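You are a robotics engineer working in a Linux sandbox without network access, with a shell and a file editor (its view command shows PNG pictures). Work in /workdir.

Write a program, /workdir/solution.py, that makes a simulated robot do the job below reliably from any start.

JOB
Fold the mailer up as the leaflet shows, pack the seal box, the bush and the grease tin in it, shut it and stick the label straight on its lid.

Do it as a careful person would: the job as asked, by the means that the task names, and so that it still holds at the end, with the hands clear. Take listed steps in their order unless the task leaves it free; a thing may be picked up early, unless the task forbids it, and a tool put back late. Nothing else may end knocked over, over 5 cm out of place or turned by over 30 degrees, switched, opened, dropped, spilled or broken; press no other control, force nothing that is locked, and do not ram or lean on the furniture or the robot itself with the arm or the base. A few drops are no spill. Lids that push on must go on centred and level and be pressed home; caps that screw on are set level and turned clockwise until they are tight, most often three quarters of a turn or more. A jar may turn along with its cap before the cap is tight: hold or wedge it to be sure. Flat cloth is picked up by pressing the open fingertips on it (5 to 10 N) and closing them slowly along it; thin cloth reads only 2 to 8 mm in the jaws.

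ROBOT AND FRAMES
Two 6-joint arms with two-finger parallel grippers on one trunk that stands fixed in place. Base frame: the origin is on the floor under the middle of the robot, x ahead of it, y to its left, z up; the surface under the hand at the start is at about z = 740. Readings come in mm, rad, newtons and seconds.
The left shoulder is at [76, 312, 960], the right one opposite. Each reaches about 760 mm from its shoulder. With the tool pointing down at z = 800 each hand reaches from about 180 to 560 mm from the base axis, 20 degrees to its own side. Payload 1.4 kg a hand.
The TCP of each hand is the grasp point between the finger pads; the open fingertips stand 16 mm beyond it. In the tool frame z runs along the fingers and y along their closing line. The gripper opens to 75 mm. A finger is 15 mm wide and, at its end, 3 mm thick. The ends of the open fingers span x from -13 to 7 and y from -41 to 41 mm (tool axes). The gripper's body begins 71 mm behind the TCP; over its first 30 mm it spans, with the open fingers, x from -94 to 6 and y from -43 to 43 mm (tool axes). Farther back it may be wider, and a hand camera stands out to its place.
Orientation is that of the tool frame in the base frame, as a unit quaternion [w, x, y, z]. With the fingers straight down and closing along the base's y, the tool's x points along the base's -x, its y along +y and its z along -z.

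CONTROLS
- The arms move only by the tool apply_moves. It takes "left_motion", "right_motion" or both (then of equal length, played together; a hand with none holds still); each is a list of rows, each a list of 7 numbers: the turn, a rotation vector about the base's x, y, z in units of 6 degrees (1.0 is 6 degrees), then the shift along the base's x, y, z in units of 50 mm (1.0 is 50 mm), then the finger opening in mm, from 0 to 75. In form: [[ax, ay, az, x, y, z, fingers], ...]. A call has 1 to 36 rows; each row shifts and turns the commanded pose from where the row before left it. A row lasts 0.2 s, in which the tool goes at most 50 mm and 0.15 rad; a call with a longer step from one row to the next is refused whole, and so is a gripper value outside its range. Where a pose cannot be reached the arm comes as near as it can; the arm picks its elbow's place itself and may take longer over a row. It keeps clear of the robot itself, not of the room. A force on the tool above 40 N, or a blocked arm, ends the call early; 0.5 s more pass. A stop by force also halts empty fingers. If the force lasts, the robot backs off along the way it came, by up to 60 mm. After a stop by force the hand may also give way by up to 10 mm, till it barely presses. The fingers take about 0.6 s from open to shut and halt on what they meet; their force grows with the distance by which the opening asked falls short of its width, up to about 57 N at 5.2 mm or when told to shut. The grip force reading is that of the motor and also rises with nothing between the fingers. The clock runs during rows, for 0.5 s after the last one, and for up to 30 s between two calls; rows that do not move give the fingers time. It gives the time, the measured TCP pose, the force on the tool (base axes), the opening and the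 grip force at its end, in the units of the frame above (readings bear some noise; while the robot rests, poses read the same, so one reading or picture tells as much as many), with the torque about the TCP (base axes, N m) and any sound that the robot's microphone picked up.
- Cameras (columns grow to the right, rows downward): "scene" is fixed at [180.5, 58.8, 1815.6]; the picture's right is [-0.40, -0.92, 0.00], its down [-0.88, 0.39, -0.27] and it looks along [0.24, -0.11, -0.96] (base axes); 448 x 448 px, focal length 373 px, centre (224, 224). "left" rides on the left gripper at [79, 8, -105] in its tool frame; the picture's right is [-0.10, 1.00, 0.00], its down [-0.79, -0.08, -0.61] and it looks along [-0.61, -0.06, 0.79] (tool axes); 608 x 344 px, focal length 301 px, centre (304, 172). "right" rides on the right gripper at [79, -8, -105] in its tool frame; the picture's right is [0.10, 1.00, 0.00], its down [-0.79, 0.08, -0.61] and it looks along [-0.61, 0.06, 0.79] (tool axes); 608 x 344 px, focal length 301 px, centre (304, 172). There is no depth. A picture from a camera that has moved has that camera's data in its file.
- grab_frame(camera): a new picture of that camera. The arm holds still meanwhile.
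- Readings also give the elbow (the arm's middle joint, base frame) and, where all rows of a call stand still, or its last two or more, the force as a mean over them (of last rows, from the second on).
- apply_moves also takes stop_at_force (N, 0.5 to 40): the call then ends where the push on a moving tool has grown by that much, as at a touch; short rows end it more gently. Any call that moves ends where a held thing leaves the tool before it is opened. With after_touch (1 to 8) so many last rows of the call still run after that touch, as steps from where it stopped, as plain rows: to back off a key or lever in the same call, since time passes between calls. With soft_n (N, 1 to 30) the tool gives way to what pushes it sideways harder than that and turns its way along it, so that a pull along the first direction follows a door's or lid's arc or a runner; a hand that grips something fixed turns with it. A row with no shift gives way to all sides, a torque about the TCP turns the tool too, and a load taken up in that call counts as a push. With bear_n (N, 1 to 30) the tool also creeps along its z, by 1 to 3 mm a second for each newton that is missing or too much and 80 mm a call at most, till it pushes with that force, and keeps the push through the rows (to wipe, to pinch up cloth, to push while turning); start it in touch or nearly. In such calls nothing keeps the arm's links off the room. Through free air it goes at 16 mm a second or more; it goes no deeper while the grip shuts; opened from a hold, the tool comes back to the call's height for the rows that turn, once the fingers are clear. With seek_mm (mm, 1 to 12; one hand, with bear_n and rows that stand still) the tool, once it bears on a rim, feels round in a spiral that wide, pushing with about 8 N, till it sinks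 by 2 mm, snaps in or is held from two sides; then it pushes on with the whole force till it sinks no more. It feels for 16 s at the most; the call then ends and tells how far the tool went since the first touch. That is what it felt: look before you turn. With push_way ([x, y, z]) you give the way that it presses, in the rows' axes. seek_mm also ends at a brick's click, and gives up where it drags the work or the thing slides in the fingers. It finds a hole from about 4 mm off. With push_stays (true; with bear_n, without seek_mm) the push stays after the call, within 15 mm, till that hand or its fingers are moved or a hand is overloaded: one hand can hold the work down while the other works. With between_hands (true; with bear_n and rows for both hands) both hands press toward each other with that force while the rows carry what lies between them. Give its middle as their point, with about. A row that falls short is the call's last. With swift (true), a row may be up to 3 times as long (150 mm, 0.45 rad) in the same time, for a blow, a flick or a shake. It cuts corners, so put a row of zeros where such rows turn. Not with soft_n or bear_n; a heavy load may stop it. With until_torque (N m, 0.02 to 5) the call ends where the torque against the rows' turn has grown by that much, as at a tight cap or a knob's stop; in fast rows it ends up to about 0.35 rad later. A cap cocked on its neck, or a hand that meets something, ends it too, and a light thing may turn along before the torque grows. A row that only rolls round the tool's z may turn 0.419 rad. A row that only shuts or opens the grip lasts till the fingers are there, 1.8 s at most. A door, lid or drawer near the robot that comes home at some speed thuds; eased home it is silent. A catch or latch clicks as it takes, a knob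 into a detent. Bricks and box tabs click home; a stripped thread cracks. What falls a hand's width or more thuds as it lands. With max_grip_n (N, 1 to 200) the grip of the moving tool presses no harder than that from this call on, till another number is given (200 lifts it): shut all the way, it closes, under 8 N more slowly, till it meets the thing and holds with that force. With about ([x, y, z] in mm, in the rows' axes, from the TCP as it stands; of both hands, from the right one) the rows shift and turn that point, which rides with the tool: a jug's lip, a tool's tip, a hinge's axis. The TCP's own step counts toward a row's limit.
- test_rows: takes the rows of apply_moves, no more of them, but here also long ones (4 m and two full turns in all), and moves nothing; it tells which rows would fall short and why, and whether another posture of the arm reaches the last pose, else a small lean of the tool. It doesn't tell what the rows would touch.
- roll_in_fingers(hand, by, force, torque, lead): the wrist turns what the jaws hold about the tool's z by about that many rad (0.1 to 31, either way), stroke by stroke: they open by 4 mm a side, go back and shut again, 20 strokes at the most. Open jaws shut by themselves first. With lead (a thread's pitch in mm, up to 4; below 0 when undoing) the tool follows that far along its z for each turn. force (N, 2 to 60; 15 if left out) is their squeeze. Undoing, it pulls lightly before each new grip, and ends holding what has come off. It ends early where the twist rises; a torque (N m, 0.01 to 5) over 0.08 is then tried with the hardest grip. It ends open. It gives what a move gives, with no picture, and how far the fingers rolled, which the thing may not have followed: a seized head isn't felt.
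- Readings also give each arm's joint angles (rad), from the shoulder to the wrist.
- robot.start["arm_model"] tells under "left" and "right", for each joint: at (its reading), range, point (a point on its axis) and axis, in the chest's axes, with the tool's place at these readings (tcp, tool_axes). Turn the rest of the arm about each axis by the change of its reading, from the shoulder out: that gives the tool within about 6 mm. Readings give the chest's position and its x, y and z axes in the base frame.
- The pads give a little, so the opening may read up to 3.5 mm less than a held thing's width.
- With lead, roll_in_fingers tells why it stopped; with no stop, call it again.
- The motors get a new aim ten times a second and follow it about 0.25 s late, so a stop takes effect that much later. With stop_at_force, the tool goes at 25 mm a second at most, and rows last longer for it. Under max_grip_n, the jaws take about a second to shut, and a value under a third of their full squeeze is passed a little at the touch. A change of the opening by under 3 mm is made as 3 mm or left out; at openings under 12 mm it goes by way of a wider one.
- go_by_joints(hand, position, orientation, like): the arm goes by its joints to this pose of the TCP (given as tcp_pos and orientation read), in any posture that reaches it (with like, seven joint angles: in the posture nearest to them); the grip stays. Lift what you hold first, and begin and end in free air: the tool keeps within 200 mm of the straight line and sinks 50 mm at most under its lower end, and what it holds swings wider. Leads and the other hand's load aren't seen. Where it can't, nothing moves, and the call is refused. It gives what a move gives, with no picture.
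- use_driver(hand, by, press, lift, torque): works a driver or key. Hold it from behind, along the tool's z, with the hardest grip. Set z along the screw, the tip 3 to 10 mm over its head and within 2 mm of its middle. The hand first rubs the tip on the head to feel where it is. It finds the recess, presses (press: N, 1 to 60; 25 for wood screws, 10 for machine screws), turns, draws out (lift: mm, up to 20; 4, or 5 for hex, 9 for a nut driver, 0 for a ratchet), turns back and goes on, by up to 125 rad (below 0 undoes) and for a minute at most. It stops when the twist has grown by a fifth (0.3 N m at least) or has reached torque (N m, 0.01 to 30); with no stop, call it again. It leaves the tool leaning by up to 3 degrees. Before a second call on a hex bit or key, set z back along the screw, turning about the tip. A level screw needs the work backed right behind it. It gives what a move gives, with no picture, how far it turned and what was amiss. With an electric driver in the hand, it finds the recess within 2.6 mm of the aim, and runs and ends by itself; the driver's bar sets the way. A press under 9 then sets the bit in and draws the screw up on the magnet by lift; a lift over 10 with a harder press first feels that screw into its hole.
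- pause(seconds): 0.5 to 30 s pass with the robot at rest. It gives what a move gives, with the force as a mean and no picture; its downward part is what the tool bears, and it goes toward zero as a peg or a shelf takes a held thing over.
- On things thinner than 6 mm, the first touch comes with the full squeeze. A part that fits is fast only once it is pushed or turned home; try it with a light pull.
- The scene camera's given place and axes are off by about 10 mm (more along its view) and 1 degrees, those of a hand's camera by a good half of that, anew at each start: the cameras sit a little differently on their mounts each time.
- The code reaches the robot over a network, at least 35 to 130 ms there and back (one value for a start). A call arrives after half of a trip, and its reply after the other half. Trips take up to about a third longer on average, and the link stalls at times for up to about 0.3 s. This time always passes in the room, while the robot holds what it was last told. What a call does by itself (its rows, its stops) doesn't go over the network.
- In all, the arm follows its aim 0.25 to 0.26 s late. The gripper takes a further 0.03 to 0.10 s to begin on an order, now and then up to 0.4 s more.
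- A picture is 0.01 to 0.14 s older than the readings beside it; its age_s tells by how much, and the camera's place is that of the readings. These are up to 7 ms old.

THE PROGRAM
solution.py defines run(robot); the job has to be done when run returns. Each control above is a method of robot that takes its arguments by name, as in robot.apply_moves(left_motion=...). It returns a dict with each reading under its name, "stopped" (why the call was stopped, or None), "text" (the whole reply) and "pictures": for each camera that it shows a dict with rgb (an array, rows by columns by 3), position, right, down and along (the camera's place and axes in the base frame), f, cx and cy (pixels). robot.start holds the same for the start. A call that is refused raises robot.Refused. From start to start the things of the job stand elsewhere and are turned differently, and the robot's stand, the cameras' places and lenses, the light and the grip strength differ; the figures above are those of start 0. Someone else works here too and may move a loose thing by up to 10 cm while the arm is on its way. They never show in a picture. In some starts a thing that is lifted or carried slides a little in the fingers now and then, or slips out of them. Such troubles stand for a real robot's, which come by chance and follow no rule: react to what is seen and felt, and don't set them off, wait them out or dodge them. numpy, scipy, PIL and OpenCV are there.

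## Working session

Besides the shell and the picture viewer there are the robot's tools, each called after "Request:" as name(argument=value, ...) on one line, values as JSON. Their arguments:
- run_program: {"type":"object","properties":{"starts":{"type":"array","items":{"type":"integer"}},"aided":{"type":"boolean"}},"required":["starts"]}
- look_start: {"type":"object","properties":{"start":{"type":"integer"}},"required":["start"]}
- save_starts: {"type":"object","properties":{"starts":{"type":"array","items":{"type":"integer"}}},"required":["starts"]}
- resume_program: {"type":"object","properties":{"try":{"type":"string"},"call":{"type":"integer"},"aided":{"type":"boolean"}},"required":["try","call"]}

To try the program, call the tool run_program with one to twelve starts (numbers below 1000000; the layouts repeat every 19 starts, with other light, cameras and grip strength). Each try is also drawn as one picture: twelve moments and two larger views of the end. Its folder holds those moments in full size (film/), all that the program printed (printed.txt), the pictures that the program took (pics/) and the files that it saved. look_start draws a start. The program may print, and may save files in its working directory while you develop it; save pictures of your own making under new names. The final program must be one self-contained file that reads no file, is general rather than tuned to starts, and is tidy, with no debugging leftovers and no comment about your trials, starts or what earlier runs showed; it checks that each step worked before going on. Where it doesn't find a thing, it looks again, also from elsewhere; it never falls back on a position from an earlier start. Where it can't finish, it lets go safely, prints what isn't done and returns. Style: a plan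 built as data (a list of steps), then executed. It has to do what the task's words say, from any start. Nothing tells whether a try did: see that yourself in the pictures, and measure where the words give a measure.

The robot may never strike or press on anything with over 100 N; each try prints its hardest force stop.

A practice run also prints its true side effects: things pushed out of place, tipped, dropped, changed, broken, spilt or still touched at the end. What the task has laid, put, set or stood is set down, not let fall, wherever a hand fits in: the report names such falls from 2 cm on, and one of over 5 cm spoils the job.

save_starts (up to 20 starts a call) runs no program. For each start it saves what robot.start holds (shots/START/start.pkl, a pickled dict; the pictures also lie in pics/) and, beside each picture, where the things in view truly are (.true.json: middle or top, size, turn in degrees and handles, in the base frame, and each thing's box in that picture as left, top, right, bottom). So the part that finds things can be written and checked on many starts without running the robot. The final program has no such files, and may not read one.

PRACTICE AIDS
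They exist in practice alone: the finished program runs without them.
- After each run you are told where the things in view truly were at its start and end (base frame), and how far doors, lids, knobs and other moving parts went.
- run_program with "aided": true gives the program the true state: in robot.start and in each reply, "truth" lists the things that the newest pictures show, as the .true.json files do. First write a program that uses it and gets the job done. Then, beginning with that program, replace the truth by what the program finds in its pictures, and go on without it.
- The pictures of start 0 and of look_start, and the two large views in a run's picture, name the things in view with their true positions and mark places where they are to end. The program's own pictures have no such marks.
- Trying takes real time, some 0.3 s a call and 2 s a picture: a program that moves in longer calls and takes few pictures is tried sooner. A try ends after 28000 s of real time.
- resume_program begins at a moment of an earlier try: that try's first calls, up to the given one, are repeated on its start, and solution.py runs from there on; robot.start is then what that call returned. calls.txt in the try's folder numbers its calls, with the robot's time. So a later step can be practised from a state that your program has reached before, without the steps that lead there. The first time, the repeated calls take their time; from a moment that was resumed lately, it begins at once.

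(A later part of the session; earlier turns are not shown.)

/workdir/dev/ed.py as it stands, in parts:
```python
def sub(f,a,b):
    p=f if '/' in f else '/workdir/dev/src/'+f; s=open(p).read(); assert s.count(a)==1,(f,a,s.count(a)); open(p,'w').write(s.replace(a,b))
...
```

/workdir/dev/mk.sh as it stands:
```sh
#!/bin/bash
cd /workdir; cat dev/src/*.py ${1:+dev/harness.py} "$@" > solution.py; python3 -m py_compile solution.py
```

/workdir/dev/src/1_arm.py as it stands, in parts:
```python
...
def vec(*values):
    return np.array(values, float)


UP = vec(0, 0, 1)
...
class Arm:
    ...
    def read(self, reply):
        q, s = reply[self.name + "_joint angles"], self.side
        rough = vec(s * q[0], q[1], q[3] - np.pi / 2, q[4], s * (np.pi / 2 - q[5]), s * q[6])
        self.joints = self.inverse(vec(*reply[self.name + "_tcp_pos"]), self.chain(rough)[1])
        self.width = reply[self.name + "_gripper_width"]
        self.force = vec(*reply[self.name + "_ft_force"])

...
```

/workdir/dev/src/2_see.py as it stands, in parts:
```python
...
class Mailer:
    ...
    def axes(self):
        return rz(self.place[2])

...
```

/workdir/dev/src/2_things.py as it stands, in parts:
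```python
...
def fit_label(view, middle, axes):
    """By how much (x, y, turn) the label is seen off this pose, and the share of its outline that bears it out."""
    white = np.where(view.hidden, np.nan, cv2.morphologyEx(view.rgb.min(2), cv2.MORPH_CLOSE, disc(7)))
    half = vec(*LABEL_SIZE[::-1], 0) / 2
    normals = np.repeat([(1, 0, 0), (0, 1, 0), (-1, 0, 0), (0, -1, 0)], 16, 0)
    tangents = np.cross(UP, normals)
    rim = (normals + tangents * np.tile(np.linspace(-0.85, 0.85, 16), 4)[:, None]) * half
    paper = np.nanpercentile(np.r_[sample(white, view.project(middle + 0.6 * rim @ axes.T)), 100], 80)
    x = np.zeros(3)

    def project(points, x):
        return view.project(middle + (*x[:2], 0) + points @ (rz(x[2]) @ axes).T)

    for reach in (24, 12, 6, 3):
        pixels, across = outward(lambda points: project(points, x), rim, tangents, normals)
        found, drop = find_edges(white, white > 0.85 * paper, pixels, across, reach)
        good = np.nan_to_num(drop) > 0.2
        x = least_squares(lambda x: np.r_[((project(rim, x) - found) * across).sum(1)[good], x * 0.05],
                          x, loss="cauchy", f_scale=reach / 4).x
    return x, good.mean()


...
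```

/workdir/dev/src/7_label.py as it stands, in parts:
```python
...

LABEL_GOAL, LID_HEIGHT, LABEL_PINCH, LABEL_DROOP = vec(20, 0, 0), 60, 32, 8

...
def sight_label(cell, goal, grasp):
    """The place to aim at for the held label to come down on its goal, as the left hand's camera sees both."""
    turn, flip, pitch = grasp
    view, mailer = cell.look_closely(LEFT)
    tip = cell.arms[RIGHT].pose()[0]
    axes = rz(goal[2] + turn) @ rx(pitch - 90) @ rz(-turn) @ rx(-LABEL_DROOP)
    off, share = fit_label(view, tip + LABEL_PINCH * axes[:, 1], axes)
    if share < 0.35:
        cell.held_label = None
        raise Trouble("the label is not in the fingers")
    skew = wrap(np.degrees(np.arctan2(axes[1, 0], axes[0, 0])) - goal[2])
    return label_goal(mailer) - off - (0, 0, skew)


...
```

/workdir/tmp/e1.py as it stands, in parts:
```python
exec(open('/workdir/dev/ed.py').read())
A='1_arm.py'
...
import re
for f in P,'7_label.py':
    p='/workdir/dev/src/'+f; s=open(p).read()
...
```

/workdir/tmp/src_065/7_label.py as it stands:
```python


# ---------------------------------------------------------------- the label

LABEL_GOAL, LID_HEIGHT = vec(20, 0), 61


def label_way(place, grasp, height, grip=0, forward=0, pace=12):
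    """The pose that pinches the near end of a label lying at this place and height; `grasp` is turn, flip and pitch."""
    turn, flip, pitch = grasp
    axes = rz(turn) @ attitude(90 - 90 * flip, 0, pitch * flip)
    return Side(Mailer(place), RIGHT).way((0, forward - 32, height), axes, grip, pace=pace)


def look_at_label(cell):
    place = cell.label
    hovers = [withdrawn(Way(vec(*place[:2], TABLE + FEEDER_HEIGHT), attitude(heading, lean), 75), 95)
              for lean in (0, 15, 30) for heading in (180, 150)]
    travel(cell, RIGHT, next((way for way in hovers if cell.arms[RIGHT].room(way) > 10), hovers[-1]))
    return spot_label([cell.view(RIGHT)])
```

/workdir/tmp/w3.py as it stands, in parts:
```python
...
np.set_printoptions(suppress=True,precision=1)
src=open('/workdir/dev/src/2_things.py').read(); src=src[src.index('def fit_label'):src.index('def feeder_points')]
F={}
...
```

```bash
cd /workdir; python3 - <<'E'
exec(open('/workdir/dev/ed.py').read())
sub('2_things.py','0.85 * paper','0.75 * paper')
sub('7_label.py','LABEL_PINCH, LABEL_DROOP = vec(20, 0, 0), 60, 32, 8','LABEL_PINCH, LABEL_DROOP, LABEL_SAG = vec(20, 0, 0), 60, 32, 8, 5')
sub('7_label.py','tip + LABEL_PINCH * axes[:, 1], axes)','tip + LABEL_PINCH * axes[:, 1] - LABEL_SAG * UP, axes)')
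E
dev/mk.sh dev/x9.py; rm -rf dev/src_094; cp -r dev/src dev/src_094
```

```text
(no output)
```

Request:
run_program(starts=[19,20,21,22,24,25,26,27,29,31,32,33], aided=true)

```text
start 19: the program ran to its end; ended at 912 s after 476 calls; force stops 0; side effects: none; picture: runs/094_start19/film.png
truly, at the start (base frame, mm): mailer middle [348.0, -16.0, 741.0], turned -110.0 degrees; seal box middle [540.0, 325.0, 748.0], turned 172.0 degrees; mailer inside top [352.0, -17.0, 743.0], turned -110.0 degrees; bush middle [264.0, 166.0, 749.0], turned 145.0 degrees; grease tin middle [518.0, 162.0, 749.0], turned 98.0 degrees; label middle [490.0, -373.0, 815.0], turned -111.0 degrees; mailer left inner wall middle [411.0, 159.0, 741.0], turned to 0.0 degrees (shut 90.0, open 0.0); mailer left front ear middle [308.0, 117.0, 741.0], turned to -0.0 degrees (shut 90.0, open 0.0); mailer left wall top middle [400.0, 129.0, 741.0], turned to 0.0 degrees (shut 90.0, open 0.0); mailer left outer wall middle [389.0, 98.0, 741.0], turned to -0.0 degrees (shut 90.0, open 0.0); mailer right outer wall middle [307.0, -129.0, 741.0], turned to -0.0 degrees (shut 90.0, open 0.0); mailer right wall top middle [296.0, -160.0, 741.0], turned to 0.0 degrees (shut 90.0, open 0.0); mailer right inner wall middle [285.0, -191.0, 741.0], turned to 0.0 degrees (shut 90.0, open 0.0); mailer right front ear middle [233.0, -93.0, 741.0], turned to -0.0 degrees (shut 90.0, open 0.0); mailer right back ear middle [388.0, -148.0, 741.0], turned to 0.0 degrees (shut 90.0, open 0.0); mailer front wall middle [270.0, 12.0, 741.0], turned to 0.0 degrees (shut 90.0, open 0.0)
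truly, at the end (base frame, mm): mailer middle [411.0, 15.0, 790.0], turned -97.0 degrees; seal box middle [487.0, 447.0, 748.0], turned -154.0 degrees; mailer inside top [414.0, 14.0, 787.0], turned -97.0 degrees; grease tin middle [286.0, 519.0, 749.0], turned 83.0 degrees; label middle [490.0, -373.0, 815.0], turned -111.0 degrees; mailer left inner wall middle [434.0, 199.0, 792.0], turned to 0.7 degrees (shut 90.0, open 0.0); label feeder middle [526.0, -387.0, 777.0], turned -111.0 degrees; mailer left wall top middle [429.0, 167.0, 791.0], turned to 0.9 degrees (shut 90.0, open 0.0); mailer left outer wall middle [425.0, 134.0, 790.0], turned to 1.1 degrees (shut 90.0, open 0.0); mailer right wall top middle [441.0, -116.0, 812.0], turned to 48.1 degrees (shut 90.0, open 0.0); mailer right outer wall middle [419.0, -96.0, 800.0], turned to 51.8 degrees (shut 90.0, open 0.0); mailer left front ear middle [433.0, 97.0, 839.0], turned to 96.5 degrees (shut 90.0, open 0.0); mailer right front ear middle [413.0, -75.0, 838.0], turned to 87.7 degrees (shut 90.0, open 0.0); mailer right inner wall middle [454.0, -89.0, 817.0], turned to 64.0 degrees (shut 90.0, open 0.0); mailer right back ear middle [449.0, -79.0, 769.0], turned to 86.3 degrees (shut 90.0, open 0.0); mailer left back ear middle [468.0, 93.0, 770.0], turned to 97.6 degrees (shut 90.0, open 0.0)
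truly, parts that move: mailer left inner wall turns from 90 (shut) to 0 (open) degrees: 0 at the start, 0 to 0.7 on the way, 0.7 at the end; mailer left front ear turns from 90 (shut) to 0 (open) degrees: -0 at the start, -0 to 168.7 on the way, 96.5 at the end; mailer left wall top turns from 90 (shut) to 0 (open) degrees: 0 at the start, -0.1 to 0.9 on the way, 0.9 at the end; mailer left outer wall turns from 90 (shut) to 0 (open) degrees: -0 at the start, -0 to 1.7 on the way, 1.1 at the end; mailer right outer wall turns from 90 (shut) to 0 (open) degrees: -0 at the start, -0 to 90.6 on the way, 51.8 at the end; mailer right wall top turns from 90 (shut) to 0 (open) degrees: 0 at the start, -0.3 to 97.8 on the way, 48.1 at the end; mailer right inner wall turns from 90 (shut) to 0 (open) degrees: 0 at the start, 0 to 111 on the way, 64 at the end; mailer right front ear turns from 90 (shut) to 0 (open) degrees: -0 at the start, -0 to 166.6 on the way, 87.7 at the end

start 20: the program ran to its end; ended at 1643 s after 783 calls; force stops 0; side effects: none; picture: runs/094_start20/film.png
truly, at the start (base frame, mm): mailer middle [331.0, 72.0, 741.0], turned -81.0 degrees; seal box middle [490.0, 367.0, 748.0], turned 46.0 degrees; mailer inside top [334.0, 72.0, 743.0], turned -81.0 degrees; bush middle [405.0, 312.0, 749.0], turned 41.0 degrees; grease tin middle [403.0, 437.0, 749.0], turned 81.0 degrees; label middle [488.0, -248.0, 815.0], turned -69.0 degrees; mailer right front ear middle [267.0, -51.0, 741.0], turned to -0.0 degrees (shut 90.0, open 0.0); mailer front wall middle [248.0, 59.0, 741.0], turned to -0.0 degrees (shut 90.0, open 0.0); mailer right outer wall middle [349.0, -47.0, 741.0], turned to -0.0 degrees (shut 90.0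, open 0.0); mailer right wall top middle [354.0, -80.0, 741.0], turned to 0.0 degrees (shut 90.0, open 0.0); mailer right inner wall middle [359.0, -112.0, 741.0], turned to 0.0 degrees (shut 90.0, open 0.0); mailer right back ear middle [429.0, -25.0, 741.0], turned to 0.0 degrees (shut 90.0, open 0.0); mailer back wall middle [413.0, 85.0, 741.0], turned to -0.0 degrees (shut 90.0, open 0.0); mailer left front ear middle [232.0, 169.0, 741.0], turned to -0.0 degrees (shut 90.0, open 0.0); mailer left outer wall middle [312.0, 191.0, 741.0], turned to -0.0 degrees (shut 90.0, open 0.0); mailer left wall top middle [307.0, 223.0, 741.0], turned to 0.0 degrees (shut 90.0, open 0.0)
truly, at the end (base frame, mm): seal box middle [415.0, -7.0, 751.0], turned 5.0 degrees; label middle [427.0, 10.0, 808.0], turned -80.0 degrees; mailer left wall top middle [408.0, 119.0, 801.0], turned to 80.5 degrees (shut 90.0, open 0.0); label feeder middle [523.0, -235.0, 777.0], turned -69.0 degrees; mailer right wall top middle [437.0, -54.0, 801.0], turned to 83.5 degrees (shut 90.0, open 0.0); mailer right outer wall middle [437.0, -58.0, 771.0], turned to 89.6 degrees (shut 90.0, open 0.0); mailer right lid wing middle [433.0, -46.0, 785.0], turned to 92.9 degrees (shut 90.0, open 0.0); mailer lid middle [423.0, 32.0, 807.0], turned to 81.9 degrees (shut 90.0, open 0.0); mailer tuck flap middle [372.0, 24.0, 787.0], turned to 96.8 degrees (shut 90.0, open 0.0); mailer right inner wall middle [436.0, -51.0, 772.0], turned to 95.8 degrees (shut 90.0, open 0.0); mailer front wall middle [369.0, 23.0, 771.0], turned to 89.3 degrees (shut 90.0, open 0.0); mailer back wall middle [475.0, 41.0, 771.0], turned to 91.3 degrees (shut 90.0, open 0.0)
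truly, parts that move: mailer right front ear turns from 90 (shut) to 0 (open) degrees: -0 at the start, -0 to 162.2 on the way, 89.5 at the end; mailer front wall turns from 90 (shut) to 0 (open) degrees: -0 at the start, -0 to 121.9 on the way, 89.3 at the end; mailer right outer wall turns from 90 (shut) to 0 (open) degrees: -0 at the start, -0 to 90.5 on the way, 89.6 at the end; mailer right wall top turns from 90 (shut) to 0 (open) degrees: 0 at the start, -0.1 to 97.9 on the way, 83.5 at the end; mailer right inner wall turns from 90 (shut) to 0 (open) degrees: 0 at the start, 0 to 109.6 on the way, 95.8 at the end; mailer right back ear turns from 90 (shut) to 0 (open) degrees: 0 at the start, -6.7 to 172 on the way, 89.5 at the end; mailer back wall turns from 90 (shut) to 0 (open) degrees: -0 at the start, -0 to 139.2 on the way, 91.3 at the end; mailer left front ear turns from 90 (shut) to 0 (open) degrees: -0 at the start, -0 to 167.3 on the way, 89.5 at the end

start 21: the program ran to its end; ended at 1427 s after 810 calls; force stops 0; side effects: none; picture: runs/094_start21/film.png
truly, at the start (base frame, mm): mailer middle [431.0, 134.0, 741.0], turned -86.0 degrees; seal box middle [308.0, 402.0, 748.0], turned -155.0 degrees; mailer inside top [435.0, 135.0, 743.0], turned -86.0 degrees; bush middle [572.0, 328.0, 749.0], turned 164.0 degrees; grease tin middle [525.0, 404.0, 749.0], turned -95.0 degrees; label middle [466.0, -234.0, 815.0], turned -88.0 degrees; mailer right front ear middle [357.0, 18.0, 741.0], turned to -0.0 degrees (shut 90.0, open 0.0); mailer front wall middle [348.0, 128.0, 741.0], turned to 0.0 degrees (shut 90.0, open 0.0); mailer right outer wall middle [440.0, 14.0, 741.0], turned to -0.0 degrees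 (shut 90.0, open 0.0); mailer right wall top middle [442.0, -19.0, 741.0], turned to 0.0 degrees (shut 90.0, open 0.0); mailer right inner wall middle [445.0, -51.0, 741.0], turned to 0.0 degrees (shut 90.0, open 0.0); mailer left front ear middle [341.0, 239.0, 741.0], turned to -0.0 degrees (shut 90.0, open 0.0); mailer left inner wall middle [417.0, 320.0, 741.0], turned to 0.0 degrees (shut 90.0, open 0.0); mailer left wall top middle [420.0, 287.0, 741.0], turned to 0.0 degrees (shut 90.0, open 0.0); mailer left outer wall middle [422.0, 255.0, 741.0], turned to -0.0 degrees (shut 90.0, open 0.0); mailer right back ear middle [521.0, 30.0, 741.0], turned to 0.0 degrees (shut 90.0, open 0.0)
truly, at the end (base frame, mm): label middle [445.0, 39.0, 800.0], turned -77.0 degrees; label feeder middle [504.0, -233.0, 777.0], turned -88.0 degrees; mailer left outer wall middle [417.0, 151.0, 771.0], turned to 89.6 degrees (shut 90.0, open 0.0); mailer lid middle [440.0, 63.0, 798.0], turned to 91.5 degrees (shut 90.0, open 0.0); mailer front wall middle [387.0, 49.0, 771.0], turned to 89.4 degrees (shut 90.0, open 0.0); mailer tuck flap middle [390.0, 50.0, 770.0], turned to 88.1 degrees (shut 90.0, open 0.0); mailer back wall middle [491.0, 76.0, 771.0], turned to 91.0 degrees (shut 90.0, open 0.0); mailer right wall top middle [461.0, -22.0, 801.0], turned to 84.0 degrees (shut 90.0, open 0.0); mailer right outer wall middle [462.0, -25.0, 771.0], turned to 89.6 degrees (shut 90.0, open 0.0); mailer right inner wall middle [460.0, -18.0, 772.0], turned to 95.3 degrees (shut 90.0, open 0.0); mailer right lid wing middle [460.0, -13.0, 777.0], turned to 91.5 degrees (shut 90.0, open 0.0)
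truly, parts that move: mailer right front ear turns from 90 (shut) to 0 (open) degrees: -0 at the start, -0 to 160.6 on the way, 89.5 at the end; mailer front wall turns from 90 (shut) to 0 (open) degrees: 0 at the start, 0 to 122.6 on the way, 89.4 at the end; mailer right outer wall turns from 90 (shut) to 0 (open) degrees: -0 at the start, -0.1 to 90.5 on the way, 89.6 at the end; mailer right wall top turns from 90 (shut) to 0 (open) degrees: 0 at the start, -0.3 to 97.9 on the way, 84 at the end; mailer right inner wall turns from 90 (shut) to 0 (open) degrees: 0 at the start, -0.2 to 105 on the way, 95.3 at the end; mailer left front ear turns from 90 (shut) to 0 (open) degrees: -0 at the start, -0 to 163.6 on the way, 89.5 at the end; mailer left inner wall turns from 90 (shut) to 0 (open) degrees: 0 at the start, 0 to 108.9 on the way, 98.2 at the end; mailer left wall top turns from 90 (shut) to 0 (open) degrees: 0 at the start, -0.1 to 98 on the way, 81 at the end

start 22: the program ran to its end; ended at 1664 s after 926 calls; force stops 0; side effects: none; picture: runs/094_start22/film.png
truly, at the start (base frame, mm): mailer middle [245.0, 94.0, 741.0], turned -115.0 degrees; seal box middle [281.0, 374.0, 748.0], turned 87.0 degrees; mailer inside top [248.0, 93.0, 743.0], turned -115.0 degrees; bush middle [366.0, 400.0, 749.0], turned -15.0 degrees; grease tin middle [502.0, 329.0, 749.0], turned 42.0 degrees; label middle [472.0, -247.0, 815.0], turned -105.0 degrees; mailer right back ear middle [272.0, -41.0, 741.0], turned to 0.0 degrees (shut 90.0, open 0.0); mailer back wall middle [320.0, 59.0, 741.0], turned to -0.0 degrees (shut 90.0, open 0.0); mailer left inner wall middle [324.0, 262.0, 741.0], turned to 0.0 degrees (shut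 90.0, open 0.0); mailer right outer wall middle [193.0, -15.0, 741.0], turned to -0.0 degrees (shut 90.0, open 0.0); mailer right wall top middle [179.0, -44.0, 741.0], turned to 0.0 degrees (shut 90.0, open 0.0); mailer left wall top middle [310.0, 233.0, 741.0], turned to 0.0 degrees (shut 90.0, open 0.0); mailer right lid wing middle [352.0, -68.0, 741.0], turned to 0.0 degrees (shut 90.0, open 0.0); mailer lid middle [394.0, 24.0, 741.0], turned to -0.0 degrees (shut 90.0, open 0.0); mailer right inner wall middle [165.0, -74.0, 741.0], turned to 0.0 degrees (shut 90.0, open 0.0); mailer front wall middle [169.0, 130.0, 741.0], turned to 0.0 degrees (shut 90.0, open 0.0)
truly, at the end (base frame, mm): label middle [463.0, 32.0, 800.0], turned -77.0 degrees; label feeder middle [509.0, -257.0, 777.0], turned -105.0 degrees; mailer lid middle [459.0, 56.0, 799.0], turned to 90.9 degrees (shut 90.0, open 0.0); mailer front wall middle [406.0, 43.0, 771.0], turned to 89.4 degrees (shut 90.0, open 0.0); mailer tuck flap middle [408.0, 44.0, 771.0], turned to 88.7 degrees (shut 90.0, open 0.0); mailer back wall middle [510.0, 69.0, 771.0], turned to 91.0 degrees (shut 90.0, open 0.0); mailer right wall top middle [480.0, -29.0, 801.0], turned to 82.6 degrees (shut 90.0, open 0.0); mailer right outer wall middle [480.0, -32.0, 771.0], turned to 89.6 degrees (shut 90.0, open 0.0); mailer right inner wall middle [479.0, -25.0, 772.0], turned to 96.7 degrees (shut 90.0, open 0.0); mailer right lid wing middle [478.0, -20.0, 777.0], turned to 92.4 degrees (shut 90.0, open 0.0)
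truly, parts that move: mailer right back ear turns from 90 (shut) to 0 (open) degrees: 0 at the start, -5.7 to 172 on the way, 89.5 at the end; mailer back wall turns from 90 (shut) to 0 (open) degrees: -0 at the start, -0 to 138.5 on the way, 91 at the end; mailer left inner wall turns from 90 (shut) to 0 (open) degrees: 0 at the start, 0 to 109.4 on the way, 98.6 at the end; mailer right outer wall turns from 90 (shut) to 0 (open) degrees: -0 at the start, -0 to 90.8 on the way, 89.6 at the end; mailer right wall top turns from 90 (shut) to 0 (open) degrees: 0 at the start, -0.1 to 97.6 on the way, 82.6 at the end; mailer left wall top turns from 90 (shut) to 0 (open) degrees: 0 at the start, -0.2 to 98 on the way, 80.6 at the end; mailer right lid wing turns from 90 (shut) to 0 (open) degrees: 0 at the start, -1.1 to 162.2 on the way, 92.4 at the end; mailer lid turns from 90 (shut) to 0 (open) degrees: -0 at the start, -36.4 to 91.4 on the way, 90.9 at the end

start 24: the program ran to its end; ended at 1519 s after 810 calls; force stops 1, the hardest at 40 N; side effects: none; picture: runs/094_start24/film.png
truly, at the start (base frame, mm): mailer middle [440.0, -51.0, 741.0], turned -91.0 degrees; seal box middle [476.0, 268.0, 748.0], turned -32.0 degrees; mailer inside top [444.0, -51.0, 743.0], turned -91.0 degrees; bush middle [608.0, 206.0, 749.0], turned 171.0 degrees; grease tin middle [608.0, 294.0, 749.0], turned -75.0 degrees; label middle [626.0, -426.0, 815.0], turned -94.0 degrees; mailer right front ear middle [357.0, -161.0, 741.0], turned to -0.0 degrees (shut 90.0, open 0.0); mailer front wall middle [357.0, -50.0, 741.0], turned to 0.0 degrees (shut 90.0, open 0.0); mailer right outer wall middle [439.0, -171.0, 741.0], turned to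 -0.0 degrees (shut 90.0, open 0.0); mailer right wall top middle [438.0, -204.0, 741.0], turned to 0.0 degrees (shut 90.0, open 0.0); mailer right inner wall middle [438.0, -236.0, 741.0], turned to 0.0 degrees (shut 90.0, open 0.0); mailer left front ear middle [359.0, 61.0, 741.0], turned to -0.0 degrees (shut 90.0, open 0.0); mailer right back ear middle [521.0, -163.0, 741.0], turned to 0.0 degrees (shut 90.0, open 0.0); mailer back wall middle [524.0, -51.0, 741.0], turned to -0.0 degrees (shut 90.0, open 0.0); mailer left outer wall middle [441.0, 70.0, 741.0], turned to -0.0 degrees (shut 90.0, open 0.0); mailer left wall top middle [442.0, 103.0, 741.0], turned to 0.0 degrees (shut 90.0, open 0.0)
truly, at the end (base frame, mm): label middle [463.0, -27.0, 800.0], turned -80.0 degrees; mailer left wall top middle [436.0, 82.0, 801.0], turned to 80.3 degrees (shut 90.0, open 0.0); mailer left outer wall middle [435.0, 85.0, 771.0], turned to 89.6 degrees (shut 90.0, open 0.0); mailer right wall top middle [476.0, -88.0, 801.0], turned to 76.6 degrees (shut 90.0, open 0.0); mailer right outer wall middle [477.0, -92.0, 771.0], turned to 89.7 degrees (shut 90.0, open 0.0); mailer right inner wall middle [475.0, -85.0, 773.0], turned to 102.5 degrees (shut 90.0, open 0.0); label feeder middle [664.0, -428.0, 777.0], turned -94.0 degrees; mailer front wall middle [403.0, -16.0, 771.0], turned to 89.4 degrees (shut 90.0, open 0.0); mailer tuck flap middle [406.0, -15.0, 770.0], turned to 88.1 degrees (shut 90.0, open 0.0); mailer lid middle [457.0, -3.0, 798.0], turned to 91.5 degrees (shut 90.0, open 0.0)
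truly, parts that move: mailer right front ear turns from 90 (shut) to 0 (open) degrees: -0 at the start, -0 to 171.4 on the way, 89.5 at the end; mailer front wall turns from 90 (shut) to 0 (open) degrees: 0 at the start, 0 to 127.5 on the way, 89.4 at the end; mailer right outer wall turns from 90 (shut) to 0 (open) degrees: -0 at the start, -0 to 91.1 on the way, 89.7 at the end; mailer right wall top turns from 90 (shut) to 0 (open) degrees: 0 at the start, -0.1 to 85.4 on the way, 76.6 at the end; mailer right inner wall turns from 90 (shut) to 0 (open) degrees: 0 at the start, 0 to 110.3 on the way, 102.5 at the end; mailer left front ear turns from 90 (shut) to 0 (open) degrees: -0 at the start, -0 to 168.8 on the way, 89.5 at the end; mailer right back ear turns from 90 (shut) to 0 (open) degrees: 0 at the start, -5.1 to 172 on the way, 89.5 at the end; mailer back wall turns from 90 (shut) to 0 (open) degrees: -0 at the start, -0 to 138.1 on the way, 91 at the end

start 25: the program ran to its end; ended at 1989 s after 941 calls; force stops 0; side effects: none; picture: runs/094_start25/film.png
truly, at the start (base frame, mm): mailer middle [253.0, -95.0, 741.0], turned -60.0 degrees; seal box middle [448.0, 298.0, 748.0], turned 79.0 degrees; mailer inside top [257.0, -93.0, 743.0], turned -60.0 degrees; bush middle [199.0, 301.0, 749.0], turned -67.0 degrees; grease tin middle [327.0, 217.0, 749.0], turned -26.0 degrees; label middle [356.0, -367.0, 815.0], turned -59.0 degrees; mailer back wall middle [326.0, -53.0, 741.0], turned to -0.0 degrees (shut 90.0, open 0.0); mailer front wall middle [181.0, -136.0, 741.0], turned to 0.0 degrees (shut 90.0, open 0.0); mailer left lid wing middle [347.0, 75.0, 741.0], turned to 0.0 degrees (shut 90.0, open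 0.0); mailer left outer wall middle [194.0, 10.0, 741.0], turned to -0.0 degrees (shut 90.0, open 0.0); mailer left back ear middle [270.0, 43.0, 741.0], turned to 0.0 degrees (shut 90.0, open 0.0); mailer right outer wall middle [313.0, -199.0, 741.0], turned to -0.0 degrees (shut 90.0, open 0.0); mailer right back ear middle [380.0, -151.0, 741.0], turned to 0.0 degrees (shut 90.0, open 0.0); mailer left wall top middle [177.0, 39.0, 741.0], turned to 0.0 degrees (shut 90.0, open 0.0); mailer lid middle [397.0, -13.0, 741.0], turned to -0.0 degrees (shut 90.0, open 0.0); mailer right front ear middle [237.0, -232.0, 741.0], turned to -0.0 degrees (shut 90.0, open 0.0)
truly, at the end (base frame, mm): mailer middle [462.0, 101.0, 741.0], turned -78.0 degrees; label middle [470.0, 83.0, 800.0], turned -79.0 degrees; label feeder middle [388.0, -348.0, 777.0], turned -60.0 degrees; mailer left wall top middle [443.0, 187.0, 801.0], turned to 80.9 degrees (shut 90.0, open 0.0); mailer left outer wall middle [443.0, 190.0, 771.0], turned to 89.6 degrees (shut 90.0, open 0.0); mailer left inner wall middle [444.0, 183.0, 773.0], turned to 98.4 degrees (shut 90.0, open 0.0); mailer lid middle [462.0, 102.0, 798.0], turned to 91.5 degrees (shut 90.0, open 0.0); mailer front wall middle [409.0, 90.0, 771.0], turned to 89.4 degrees (shut 90.0, open 0.0); mailer tuck flap middle [412.0, 91.0, 770.0], turned to 88.1 degrees (shut 90.0, open 0.0); mailer back wall middle [514.0, 113.0, 771.0], turned to 91.0 degrees (shut 90.0, open 0.0); mailer right wall top middle [480.0, 16.0, 801.0], turned to 85.3 degrees (shut 90.0, open 0.0); mailer right inner wall middle [480.0, 19.0, 772.0], turned to 94.0 degrees (shut 90.0, open 0.0); mailer right outer wall middle [481.0, 12.0, 771.0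], turned to 89.6 degrees (shut 90.0, open 0.0); brass silencer middle [697.0, 456.0, 759.0], turned -65.0 degrees
truly, parts that move: mailer back wall turns from 90 (shut) to 0 (open) degrees: -0 at the start, -0 to 138.6 on the way, 91 at the end; mailer front wall turns from 90 (shut) to 0 (open) degrees: 0 at the start, 0 to 117.5 on the way, 89.4 at the end; mailer left lid wing turns from 90 (shut) to 0 (open) degrees: 0 at the start, -1.7 to 161.7 on the way, 95.1 at the end; mailer left outer wall turns from 90 (shut) to 0 (open) degrees: -0 at the start, -0 to 90.6 on the way, 89.6 at the end; mailer left back ear turns from 90 (shut) to 0 (open) degrees: 0 at the start, -5.9 to 169.2 on the way, 89.6 at the end; mailer right outer wall turns from 90 (shut) to 0 (open) degrees: -0 at the start, -0 to 91.1 on the way, 89.6 at the end; mailer right back ear turns from 90 (shut) to 0 (open) degrees: 0 at the start, -5.9 to 172 on the way, 89.5 at the end; mailer left wall top turns from 90 (shut) to 0 (open) degrees: 0 at the start, -0.1 to 98.1 on the way, 80.9 at the end

start 26: the program ran to its end; ended at 1630 s after 900 calls; force stops 0; side effects: none; picture: runs/094_start26/film.png
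truly, at the start (base frame, mm): mailer middle [326.0, 69.0, 741.0], turned -79.0 degrees; seal box middle [505.0, 410.0, 748.0], turned -81.0 degrees; mailer inside top [329.0, 70.0, 743.0], turned -79.0 degrees; bush middle [534.0, 494.0, 749.0], turned 18.0 degrees; grease tin middle [247.0, 401.0, 749.0], turned -107.0 degrees; label middle [462.0, -152.0, 815.0], turned -78.0 degrees; mailer front wall middle [244.0, 52.0, 741.0], turned to 0.0 degrees (shut 90.0, open 0.0); mailer right front ear middle [267.0, -56.0, 741.0], turned to -0.0 degrees (shut 90.0, open 0.0); mailer right outer wall middle [350.0, -49.0, 741.0], turned to -0.0 degrees (shut 90.0, open 0.0); mailer right wall top middle [356.0, -81.0, 741.0], turned to 0.0 degrees (shut 90.0, open 0.0); mailer right inner wall middle [363.0, -113.0, 741.0], turned to 0.0 degrees (shut 90.0, open 0.0); mailer back wall middle [408.0, 86.0, 741.0], turned to -0.0 degrees (shut 90.0, open 0.0); mailer left front ear middle [223.0, 161.0, 741.0], turned to -0.0 degrees (shut 90.0, open 0.0); mailer right back ear middle [428.0, -24.0, 741.0], turned to 0.0 degrees (shut 90.0, open 0.0); mailer left inner wall middle [289.0, 251.0, 741.0], turned to 0.0 degrees (shut 90.0, open 0.0); mailer left outer wall middle [302.0, 187.0, 741.0], turned to -0.0 degrees (shut 90.0, open 0.0)
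truly, at the end (base frame, mm): label middle [453.0, 93.0, 800.0], turned -79.0 degrees; mailer left wall top middle [425.0, 203.0, 801.0], turned to 80.1 degrees (shut 90.0, open 0.0); mailer left outer wall middle [424.0, 207.0, 771.0], turned to 89.6 degrees (shut 90.0, open 0.0); mailer lid middle [445.0, 118.0, 798.0], turned to 91.5 degrees (shut 90.0, open 0.0); mailer front wall middle [392.0, 106.0, 771.0], turned to 89.4 degrees (shut 90.0, open 0.0); mailer tuck flap middle [394.0, 106.0, 770.0], turned to 88.1 degrees (shut 90.0, open 0.0); label feeder middle [500.0, -144.0, 777.0], turned -78.0 degrees; mailer back wall middle [497.0, 130.0, 771.0], turned to 91.0 degrees (shut 90.0, open 0.0); mailer right wall top middle [464.0, 33.0, 801.0], turned to 82.5 degrees (shut 90.0, open 0.0); mailer right inner wall middle [463.0, 36.0, 772.0], turned to 96.7 degrees (shut 90.0, open 0.0); mailer right outer wall middle [465.0, 29.0, 771.0], turned to 89.6 degrees (shut 90.0, open 0.0)
truly, parts that move: mailer front wall turns from 90 (shut) to 0 (open) degrees: 0 at the start, 0 to 123.8 on the way, 89.4 at the end; mailer right front ear turns from 90 (shut) to 0 (open) degrees: -0 at the start, -0 to 161.2 on the way, 89.5 at the end; mailer right outer wall turns from 90 (shut) to 0 (open) degrees: -0 at the start, -0 to 90.6 on the way, 89.6 at the end; mailer right wall top turns from 90 (shut) to 0 (open) degrees: 0 at the start, -0.2 to 93.8 on the way, 82.5 at the end; mailer right inner wall turns from 90 (shut) to 0 (open) degrees: 0 at the start, 0 to 107.4 on the way, 96.7 at the end; mailer back wall turns from 90 (shut) to 0 (open) degrees: -0 at the start, -0 to 139 on the way, 91 at the end; mailer left front ear turns from 90 (shut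) to 0 (open) degrees: -0 at the start, -0 to 168.2 on the way, 89.5 at the end; mailer right back ear turns from 90 (shut) to 0 (open) degrees: 0 at the start, -6.6 to 171.5 on the way, 89.5 at the end

start 27: the program ran to its end; ended at 1573 s after 871 calls; force stops 0; side effects: none; picture: runs/094_start27/film.png
truly, at the start (base frame, mm): mailer middle [282.0, 119.0, 741.0], turned -96.0 degrees; seal box middle [435.0, 537.0, 748.0], turned -89.0 degrees; mailer inside top [286.0, 119.0, 743.0], turned -96.0 degrees; bush middle [368.0, 341.0, 749.0], turned 152.0 degrees; grease tin middle [270.0, 404.0, 749.0], turned -149.0 degrees; label middle [490.0, -146.0, 815.0], turned -89.0 degrees; mailer right outer wall middle [270.0, -1.0, 741.0], turned to -0.0 degrees (shut 90.0, open 0.0); mailer left inner wall middle [300.0, 304.0, 741.0], turned to 0.0 degrees (shut 90.0, open 0.0); mailer right wall top middle [267.0, -33.0, 741.0], turned to 0.0 degrees (shut 90.0, open 0.0); mailer left wall top middle [297.0, 272.0, 741.0], turned to 0.0 degrees (shut 90.0, open 0.0); mailer right back ear middle [353.0, 1.0, 741.0], turned to 0.0 degrees (shut 90.0, open 0.0); mailer right inner wall middle [264.0, -65.0, 741.0], turned to 0.0 degrees (shut 90.0, open 0.0); mailer left outer wall middle [293.0, 239.0, 741.0], turned to -0.0 degrees (shut 90.0, open 0.0); mailer left front ear middle [211.0, 238.0, 741.0], turned to -0.0 degrees (shut 90.0, open 0.0); mailer back wall middle [365.0, 111.0, 741.0], turned to -0.0 degrees (shut 90.0, open 0.0); mailer left back ear middle [374.0, 222.0, 741.0], turned to 0.0 degrees (shut 90.0, open 0.0)
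truly, at the end (base frame, mm): mailer middle [437.0, 301.0, 741.0], turned -101.0 degrees; mailer inside top [440.0, 300.0, 743.0], turned -101.0 degrees; bush middle [562.0, 426.0, 749.0], turned 163.0 degrees; grease tin middle [474.0, 346.0, 752.0], turned 163.0 degrees; label middle [490.0, -146.0, 815.0], turned -89.0 degrees; mailer front wall middle [383.0, 311.0, 771.0], turned to 89.2 degrees (shut 90.0, open 0.0); mailer left wall top middle [453.0, 387.0, 801.0], turned to 82.3 degrees (shut 90.0, open 0.0); mailer tuck flap middle [493.0, 290.0, 931.0], turned to -0.8 degrees (shut 90.0, open 0.0); mailer left outer wall middle [454.0, 390.0, 771.0], turned to 89.6 degrees (shut 90.0, open 0.0); mailer lid middle [491.0, 290.0, 853.0], turned to -0.2 degrees (shut 90.0, open 0.0); mailer left lid wing middle [511.0, 389.0, 853.0], turned to -1.7 degrees (shut 90.0, open 0.0); mailer right lid wing middle [473.0, 191.0, 853.0], turned to -1.1 degrees (shut 90.0, open 0.0); mailer back wall middle [490.0, 291.0, 771.0], turned to 89.2 degrees (shut 90.0, open 0.0); label feeder middle [528.0, -146.0, 777.0], turned -89.0 degrees
truly, parts that move: mailer right outer wall turns from 90 (shut) to 0 (open) degrees: -0 at the start, -0 to 90.6 on the way, 89.6 at the end; mailer left inner wall turns from 90 (shut) to 0 (open) degrees: 0 at the start, 0 to 108.3 on the way, 96.9 at the end; mailer right wall top turns from 90 (shut) to 0 (open) degrees: 0 at the start, -0.2 to 82.8 on the way, 82.7 at the end; mailer left wall top turns from 90 (shut) to 0 (open) degrees: 0 at the start, -0.2 to 99.1 on the way, 82.3 at the end; mailer right back ear turns from 90 (shut) to 0 (open) degrees: 0 at the start, -6.7 to 172 on the way, 89.5 at the end; mailer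 right inner wall turns from 90 (shut) to 0 (open) degrees: 0 at the start, 0 to 106.9 on the way, 96.5 at the end; mailer left outer wall turns from 90 (shut) to 0 (open) degrees: -0 at the start, -0 to 90.6 on the way, 89.6 at the end; mailer left front ear turns from 90 (shut) to 0 (open) degrees: -0 at the start, -0 to 163.5 on the way, 89.5 at the end

start 29: the program ran to its end; ended at 937 s after 493 calls; force stops 0; side effects: none; picture: runs/094_start29/film.png
truly, at the start (base frame, mm): mailer middle [411.0, 151.0, 741.0], turned -111.0 degrees; seal box middle [616.0, 418.0, 748.0], turned -124.0 degrees; mailer inside top [414.0, 150.0, 743.0], turned -111.0 degrees; bush middle [393.0, 392.0, 749.0], turned -103.0 degrees; grease tin middle [584.0, 314.0, 749.0], turned -34.0 degrees; label middle [434.0, -323.0, 815.0], turned -68.0 degrees; mailer left front ear middle [373.0, 284.0, 741.0], turned to -0.0 degrees (shut 90.0, open 0.0); mailer right inner wall middle [345.0, -22.0, 741.0], turned to 0.0 degrees (shut 90.0, open 0.0); mailer right front ear middle [294.0, 76.0, 741.0], turned to -0.0 degrees (shut 90.0, open 0.0); mailer right wall top middle [356.0, 8.0, 741.0], turned to 0.0 degrees (shut 90.0, open 0.0); mailer right outer wall middle [368.0, 39.0, 741.0], turned to -0.0 degrees (shut 90.0, open 0.0); mailer left wall top middle [465.0, 295.0, 741.0], turned to 0.0 degrees (shut 90.0, open 0.0); mailer left outer wall middle [453.0, 264.0, 741.0], turned to -0.0 degrees (shut 90.0, open 0.0); mailer left inner wall middle [476.0, 325.0, 741.0], turned to 0.0 degrees (shut 90.0, open 0.0); mailer front wall middle [333.0, 181.0, 741.0], turned to 0.0 degrees (shut 90.0, open 0.0); mailer right back ear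 middle [448.0, 18.0, 741.0], turned to 0.0 degrees (shut 90.0, open 0.0)
truly, at the end (base frame, mm): mailer middle [463.0, 94.0, 793.0], turned -97.0 degrees; grease tin middle [584.0, 314.0, 749.0], turned -34.0 degrees; label middle [434.0, -323.0, 815.0], turned -68.0 degrees; mailer left inner wall middle [490.0, 278.0, 794.0], turned to 0.6 degrees (shut 90.0, open 0.0); label feeder middle [469.0, -309.0, 777.0], turned -68.0 degrees; mailer left wall top middle [484.0, 246.0, 794.0], turned to 0.9 degrees (shut 90.0, open 0.0); mailer left outer wall middle [479.0, 214.0, 794.0], turned to 1.2 degrees (shut 90.0, open 0.0); mailer left front ear middle [495.0, 177.0, 842.0], turned to 93.8 degrees (shut 90.0, open 0.0); mailer front wall middle [471.0, 93.0, 862.0], turned to 71.0 degrees (shut 90.0, open 0.0); mailer left back ear middle [518.0, 172.0, 765.0], turned to 98.6 degrees (shut 90.0, open 0.0); mailer back wall middle [508.0, 88.0, 742.0], turned to 72.9 degrees (shut 90.0, open 0.0); mailer left lid wing middle [603.0, 178.0, 742.0], turned to 0.1 degrees (shut 90.0, open 0.0); mailer right wall top middle [494.0, -38.0, 808.0], turned to 42.3 degrees (shut 90.0, open 0.0); mailer right outer wall middle [471.0, -17.0, 800.0], turned to 51.8 degrees (shut 90.0, open 0.0)
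truly, parts that move: mailer left front ear turns from 90 (shut) to 0 (open) degrees: -0 at the start, -0 to 164.2 on the way, 93.8 at the end; mailer right inner wall turns from 90 (shut) to 0 (open) degrees: 0 at the start, 0 to 118.3 on the way, 69.2 at the end; mailer right front ear turns from 90 (shut) to 0 (open) degrees: -0 at the start, -0 to 163.9 on the way, 85.6 at the end; mailer right wall top turns from 90 (shut) to 0 (open) degrees: 0 at the start, -0.2 to 84.3 on the way, 42.3 at the end; mailer right outer wall turns from 90 (shut) to 0 (open) degrees: -0 at the start, -0 to 91 on the way, 51.8 at the end; mailer left wall top turns from 90 (shut) to 0 (open) degrees: 0 at the start, -0.1 to 0.9 on the way, 0.9 at the end; mailer left outer wall turns from 90 (shut) to 0 (open) degrees: -0 at the start, -0 to 2 on the way, 1.2 at the end; mailer left inner wall turns from 90 (shut) to 0 (open) degrees: 0 at the start, 0 to 0.6 on the way, 0.6 at the end

start 31: the program ran to its end; ended at 1841 s after 861 calls; force stops 0; side effects: none; picture: runs/094_start31/film.png
truly, at the start (base frame, mm): mailer middle [314.0, 4.0, 741.0], turned -100.0 degrees; seal box middle [361.0, 394.0, 748.0], turned -27.0 degrees; mailer inside top [318.0, 4.0, 743.0], turned -100.0 degrees; bush middle [467.0, 337.0, 749.0], turned 114.0 degrees; grease tin middle [440.0, 246.0, 749.0], turned -110.0 degrees; label middle [512.0, -239.0, 815.0], turned -125.0 degrees; mailer right outer wall middle [293.0, -114.0, 741.0], turned to -0.0 degrees (shut 90.0, open 0.0); mailer right front ear middle [214.0, -91.0, 741.0], turned to -0.0 degrees (shut 90.0, open 0.0); mailer right wall top middle [287.0, -147.0, 741.0], turned to 0.0 degrees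 (shut 90.0, open 0.0); mailer front wall middle [232.0, 19.0, 741.0], turned to 0.0 degrees (shut 90.0, open 0.0); mailer right inner wall middle [282.0, -178.0, 741.0], turned to 0.0 degrees (shut 90.0, open 0.0); mailer right back ear middle [376.0, -119.0, 741.0], turned to 0.0 degrees (shut 90.0, open 0.0); mailer back wall middle [396.0, -10.0, 741.0], turned to -0.0 degrees (shut 90.0, open 0.0); mailer left inner wall middle [346.0, 187.0, 741.0], turned to 0.0 degrees (shut 90.0, open 0.0); mailer left wall top middle [340.0, 156.0, 741.0], turned to 0.0 degrees (shut 90.0, open 0.0); mailer left outer wall middle [335.0, 123.0, 741.0], turned to -0.0 degrees (shut 90.0, open 0.0)
truly, at the end (base frame, mm): label middle [470.0, 16.0, 801.0], turned -80.0 degrees; label feeder middle [543.0, -261.0, 777.0], turned -125.0 degrees; mailer left outer wall middle [446.0, 128.0, 771.0], turned to 89.6 degrees (shut 90.0, open 0.0); mailer lid middle [466.0, 40.0, 798.0], turned to 91.5 degrees (shut 90.0, open 0.0); mailer front wall middle [413.0, 28.0, 771.0], turned to 89.4 degrees (shut 90.0, open 0.0); mailer tuck flap middle [416.0, 29.0, 770.0], turned to 88.1 degrees (shut 90.0, open 0.0); mailer right wall top middle [484.0, -46.0, 801.0], turned to 83.8 degrees (shut 90.0, open 0.0); mailer right outer wall middle [485.0, -50.0, 771.0], turned to 89.6 degrees (shut 90.0, open 0.0); mailer right inner wall middle [484.0, -43.0, 772.0], turned to 95.4 degrees (shut 90.0, open 0.0); mailer right lid wing middle [483.0, -37.0, 777.0], turned to 93.3 degrees (shut 90.0, open 0.0); mailer back wall middle [518.0, 51.0, 771.0], turned to 91.0 degrees (shut 90.0, open 0.0)
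truly, parts that move: mailer right outer wall turns from 90 (shut) to 0 (open) degrees: -0 at the start, -0.1 to 90.7 on the way, 89.6 at the end; mailer right front ear turns from 90 (shut) to 0 (open) degrees: -0 at the start, -0 to 160.1 on the way, 89.5 at the end; mailer right wall top turns from 90 (shut) to 0 (open) degrees: 0 at the start, -0.2 to 97.8 on the way, 83.8 at the end; mailer front wall turns from 90 (shut) to 0 (open) degrees: 0 at the start, 0 to 119.6 on the way, 89.4 at the end; mailer right inner wall turns from 90 (shut) to 0 (open) degrees: 0 at the start, 0 to 104.1 on the way, 95.4 at the end; mailer right back ear turns from 90 (shut) to 0 (open) degrees: 0 at the start, -5.7 to 171.9 on the way, 89.5 at the end; mailer back wall turns from 90 (shut) to 0 (open) degrees: -0 at the start, -0 to 138.5 on the way, 91 at the end; mailer left inner wall turns from 90 (shut) to 0 (open) degrees: 0 at the start, 0 to 111.4 on the way, 99.2 at the end

start 32: the program did not end by itself; ended at 81 s after 49 calls; force stops 0; side effects: none; picture: runs/094_start32/film.png
truly, at the start (base frame, mm): mailer middle [260.0, 97.0, 741.0], turned -83.0 degrees; seal box middle [537.0, 339.0, 748.0], turned -95.0 degrees; mailer inside top [264.0, 97.0, 743.0], turned -83.0 degrees; bush middle [351.0, 343.0, 749.0], turned 130.0 degrees; grease tin middle [421.0, 273.0, 749.0], turned -163.0 degrees; label middle [384.0, -376.0, 815.0], turned -127.0 degrees; mailer right outer wall middle [274.0, -23.0, 741.0], turned to -0.0 degrees (shut 90.0, open 0.0); mailer right wall top middle [278.0, -55.0, 741.0], turned to 0.0 degrees (shut 90.0, open 0.0); mailer left back ear middle [327.0, 217.0, 741.0], turned to 0.0 degrees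 (shut 90.0, open 0.0); mailer right front ear middle [192.0, -24.0, 741.0], turned to -0.0 degrees (shut 90.0, open 0.0); mailer right back ear middle [355.0, -3.0, 741.0], turned to 0.0 degrees (shut 90.0, open 0.0); mailer right inner wall middle [282.0, -87.0, 741.0], turned to 0.0 degrees (shut 90.0, open 0.0); mailer left lid wing middle [412.0, 218.0, 741.0], turned to 0.0 degrees (shut 90.0, open 0.0); mailer left wall top middle [241.0, 249.0, 741.0], turned to 0.0 degrees (shut 90.0, open 0.0); mailer left inner wall middle [237.0, 281.0, 741.0], turned to 0.0 degrees (shut 90.0, open 0.0); mailer left outer wall middle [245.0, 216.0, 741.0], turned to -0.0 degrees (shut 90.0, open 0.0)
truly, at the end (base frame, mm): mailer middle [260.0, 97.0, 741.0], turned -83.0 degrees; seal box middle [537.0, 339.0, 748.0], turned -95.0 degrees; mailer inside top [264.0, 97.0, 743.0], turned -83.0 degrees; bush middle [351.0, 343.0, 749.0], turned 130.0 degrees; grease tin middle [421.0, 273.0, 749.0], turned -163.0 degrees; label middle [384.0, -376.0, 815.0], turned -127.0 degrees; label feeder middle [414.0, -399.0, 777.0], turned -127.0 degrees; mailer left inner wall middle [237.0, 281.0, 741.0], turned to 0.0 degrees (shut 90.0, open 0.0); mailer left wall top middle [241.0, 249.0, 741.0], turned to 0.0 degrees (shut 90.0, open 0.0); mailer left back ear middle [327.0, 217.0, 741.0], turned to 0.0 degrees (shut 90.0, open 0.0); mailer left outer wall middle [245.0, 216.0, 741.0], turned to -0.0 degrees (shut 90.0, open 0.0); mailer left lid wing middle [412.0, 218.0, 741.0], turned to 0.0 degrees (shut 90.0, open 0.0); mailer left front ear middle [164.0, 197.0, 741.0], turned to -0.0 degrees (shut 90.0, open 0.0); mailer back wall middle [343.0, 107.0, 741.0],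 turned to -0.0 degrees (shut 90.0, open 0.0); mailer lid middle [424.0, 117.0, 741.0], turned to -0.0 degrees (shut 90.0, open 0.0); mailer right inner wall middle [282.0, -87.0, 741.0], turned to 0.0 degrees (shut 90.0, open 0.0)
truly, parts that move: mailer right outer wall turns from 90 (shut) to 0 (open) degrees: -0 at the start, -0 to -0 on the way, -0 at the end; mailer right wall top turns from 90 (shut) to 0 (open) degrees: 0 at the start, 0 to 0 on the way, 0 at the end; mailer left back ear turns from 90 (shut) to 0 (open) degrees: 0 at the start, 0 to 0 on the way, 0 at the end; mailer right front ear turns from 90 (shut) to 0 (open) degrees: -0 at the start, -0 to -0 on the way, -0 at the end; mailer right back ear turns from 90 (shut) to 0 (open) degrees: 0 at the start, 0 to 0 on the way, 0 at the end; mailer right inner wall turns from 90 (shut) to 0 (open) degrees: 0 at the start, 0 to 0 on the way, 0 at the end; mailer left lid wing turns from 90 (shut) to 0 (open) degrees: 0 at the start, 0 to 0 on the way, 0 at the end; mailer left wall top turns from 90 (shut) to 0 (open) degrees: 0 at the start, 0 to 0 on the way, 0 at the end

start 33: the program ran to its end; ended at 1229 s after 669 calls; force stops 0; side effects: none; picture: runs/094_start33/film.png
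truly, at the start (base frame, mm): mailer middle [286.0, -100.0, 741.0], turned -92.0 degrees; seal box middle [438.0, 207.0, 748.0], turned 50.0 degrees; mailer inside top [290.0, -100.0, 743.0], turned -92.0 degrees; bush middle [397.0, 126.0, 749.0], turned 22.0 degrees; grease tin middle [444.0, 299.0, 749.0], turned 107.0 degrees; label middle [319.0, -447.0, 815.0], turned -61.0 degrees; mailer left inner wall middle [293.0, 86.0, 741.0], turned to 0.0 degrees (shut 90.0, open 0.0); mailer back wall middle [370.0, -103.0, 741.0], turned to -0.0 degrees (shut 90.0, open 0.0); mailer right outer wall middle [282.0, -220.0, 741.0], turned to -0.0 degrees (shut 90.0, open 0.0); mailer right back ear middle [365.0, -214.0, 741.0], turned to 0.0 degrees (shut 90.0, open 0.0); mailer left wall top middle [292.0, 53.0, 741.0], turned to 0.0 degrees (shut 90.0, open 0.0); mailer front wall middle [203.0, -97.0, 741.0], turned to 0.0 degrees (shut 90.0, open 0.0); mailer right wall top middle [281.0, -253.0, 741.0], turned to 0.0 degrees (shut 90.0, open 0.0); mailer left outer wall middle [290.0, 21.0, 741.0], turned to -0.0 degrees (shut 90.0, open 0.0); mailer right inner wall middle [280.0, -285.0, 741.0], turned to 0.0 degrees (shut 90.0, open 0.0); mailer left back ear middle [372.0, 8.0, 741.0], turned to 0.0 degrees (shut 90.0, open 0.0)
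truly, at the end (base frame, mm): mailer middle [489.0, 17.0, 741.0], turned -111.0 degrees; seal box middle [478.0, -19.0, 751.0], turned -22.0 degrees; mailer inside top [493.0, 15.0, 743.0], turned -111.0 degrees; bush middle [263.0, 492.0, 749.0], turned 6.0 degrees; grease tin middle [523.0, 38.0, 752.0], turned 87.0 degrees; label middle [319.0, -447.0, 815.0], turned -61.0 degrees; label feeder middle [352.0, -428.0, 777.0], turned -61.0 degrees; mailer right lid wing middle [505.0, -98.0, 853.0], turned to -1.1 degrees (shut 90.0, open 0.0); mailer right wall top middle [457.0, -65.0, 801.0], turned to 80.8 degrees (shut 90.0, open 0.0); mailer left wall top middle [521.0, 98.0, 801.0], turned to 80.6 degrees (shut 90.0, open 0.0); mailer right outer wall middle [456.0, -68.0, 771.0], turned to 89.6 degrees (shut 90.0, open 0.0); mailer left outer wall middle [522.0, 102.0, 771.0], turned to 89.6 degrees (shut 90.0, open 0.0); mailer right inner wall middle [458.0, -61.0, 773.0], turned to 98.4 degrees (shut 90.0, open 0.0); mailer left inner wall middle [519.0, 95.0, 773.0], turned to 98.6 degrees (shut 90.0, open 0.0); mailer front wall middle [438.0, 36.0, 771.0], turned to 89.4 degrees (shut 90.0, open 0.0); mailer left lid wing middle [579.0, 90.0, 853.0], turned to -1.5 degrees (shut 90.0, open 0.0)
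truly, parts that move: mailer left inner wall turns from 90 (shut) to 0 (open) degrees: 0 at the start, 0 to 108.8 on the way, 98.6 at the end; mailer back wall turns from 90 (shut) to 0 (open) degrees: -0 at the start, -0 to 140.4 on the way, 89.5 at the end; mailer right outer wall turns from 90 (shut) to 0 (open) degrees: -0 at the start, -0 to 90.6 on the way, 89.6 at the end; mailer right back ear turns from 90 (shut) to 0 (open) degrees: 0 at the start, -8.9 to 172 on the way, 89.5 at the end; mailer left wall top turns from 90 (shut) to 0 (open) degrees: 0 at the start, -0.2 to 98 on the way, 80.6 at the end; mailer front wall turns from 90 (shut) to 0 (open) degrees: 0 at the start, 0 to 123.8 on the way, 89.4 at the end; mailer right wall top turns from 90 (shut) to 0 (open) degrees: 0 at the start, -0.1 to 94.7 on the way, 80.8 at the end; mailer left outer wall turns from 90 (shut) to 0 (open) degrees: -0 at the start, -0 to 90.6 on the way, 89.6 at the end
```

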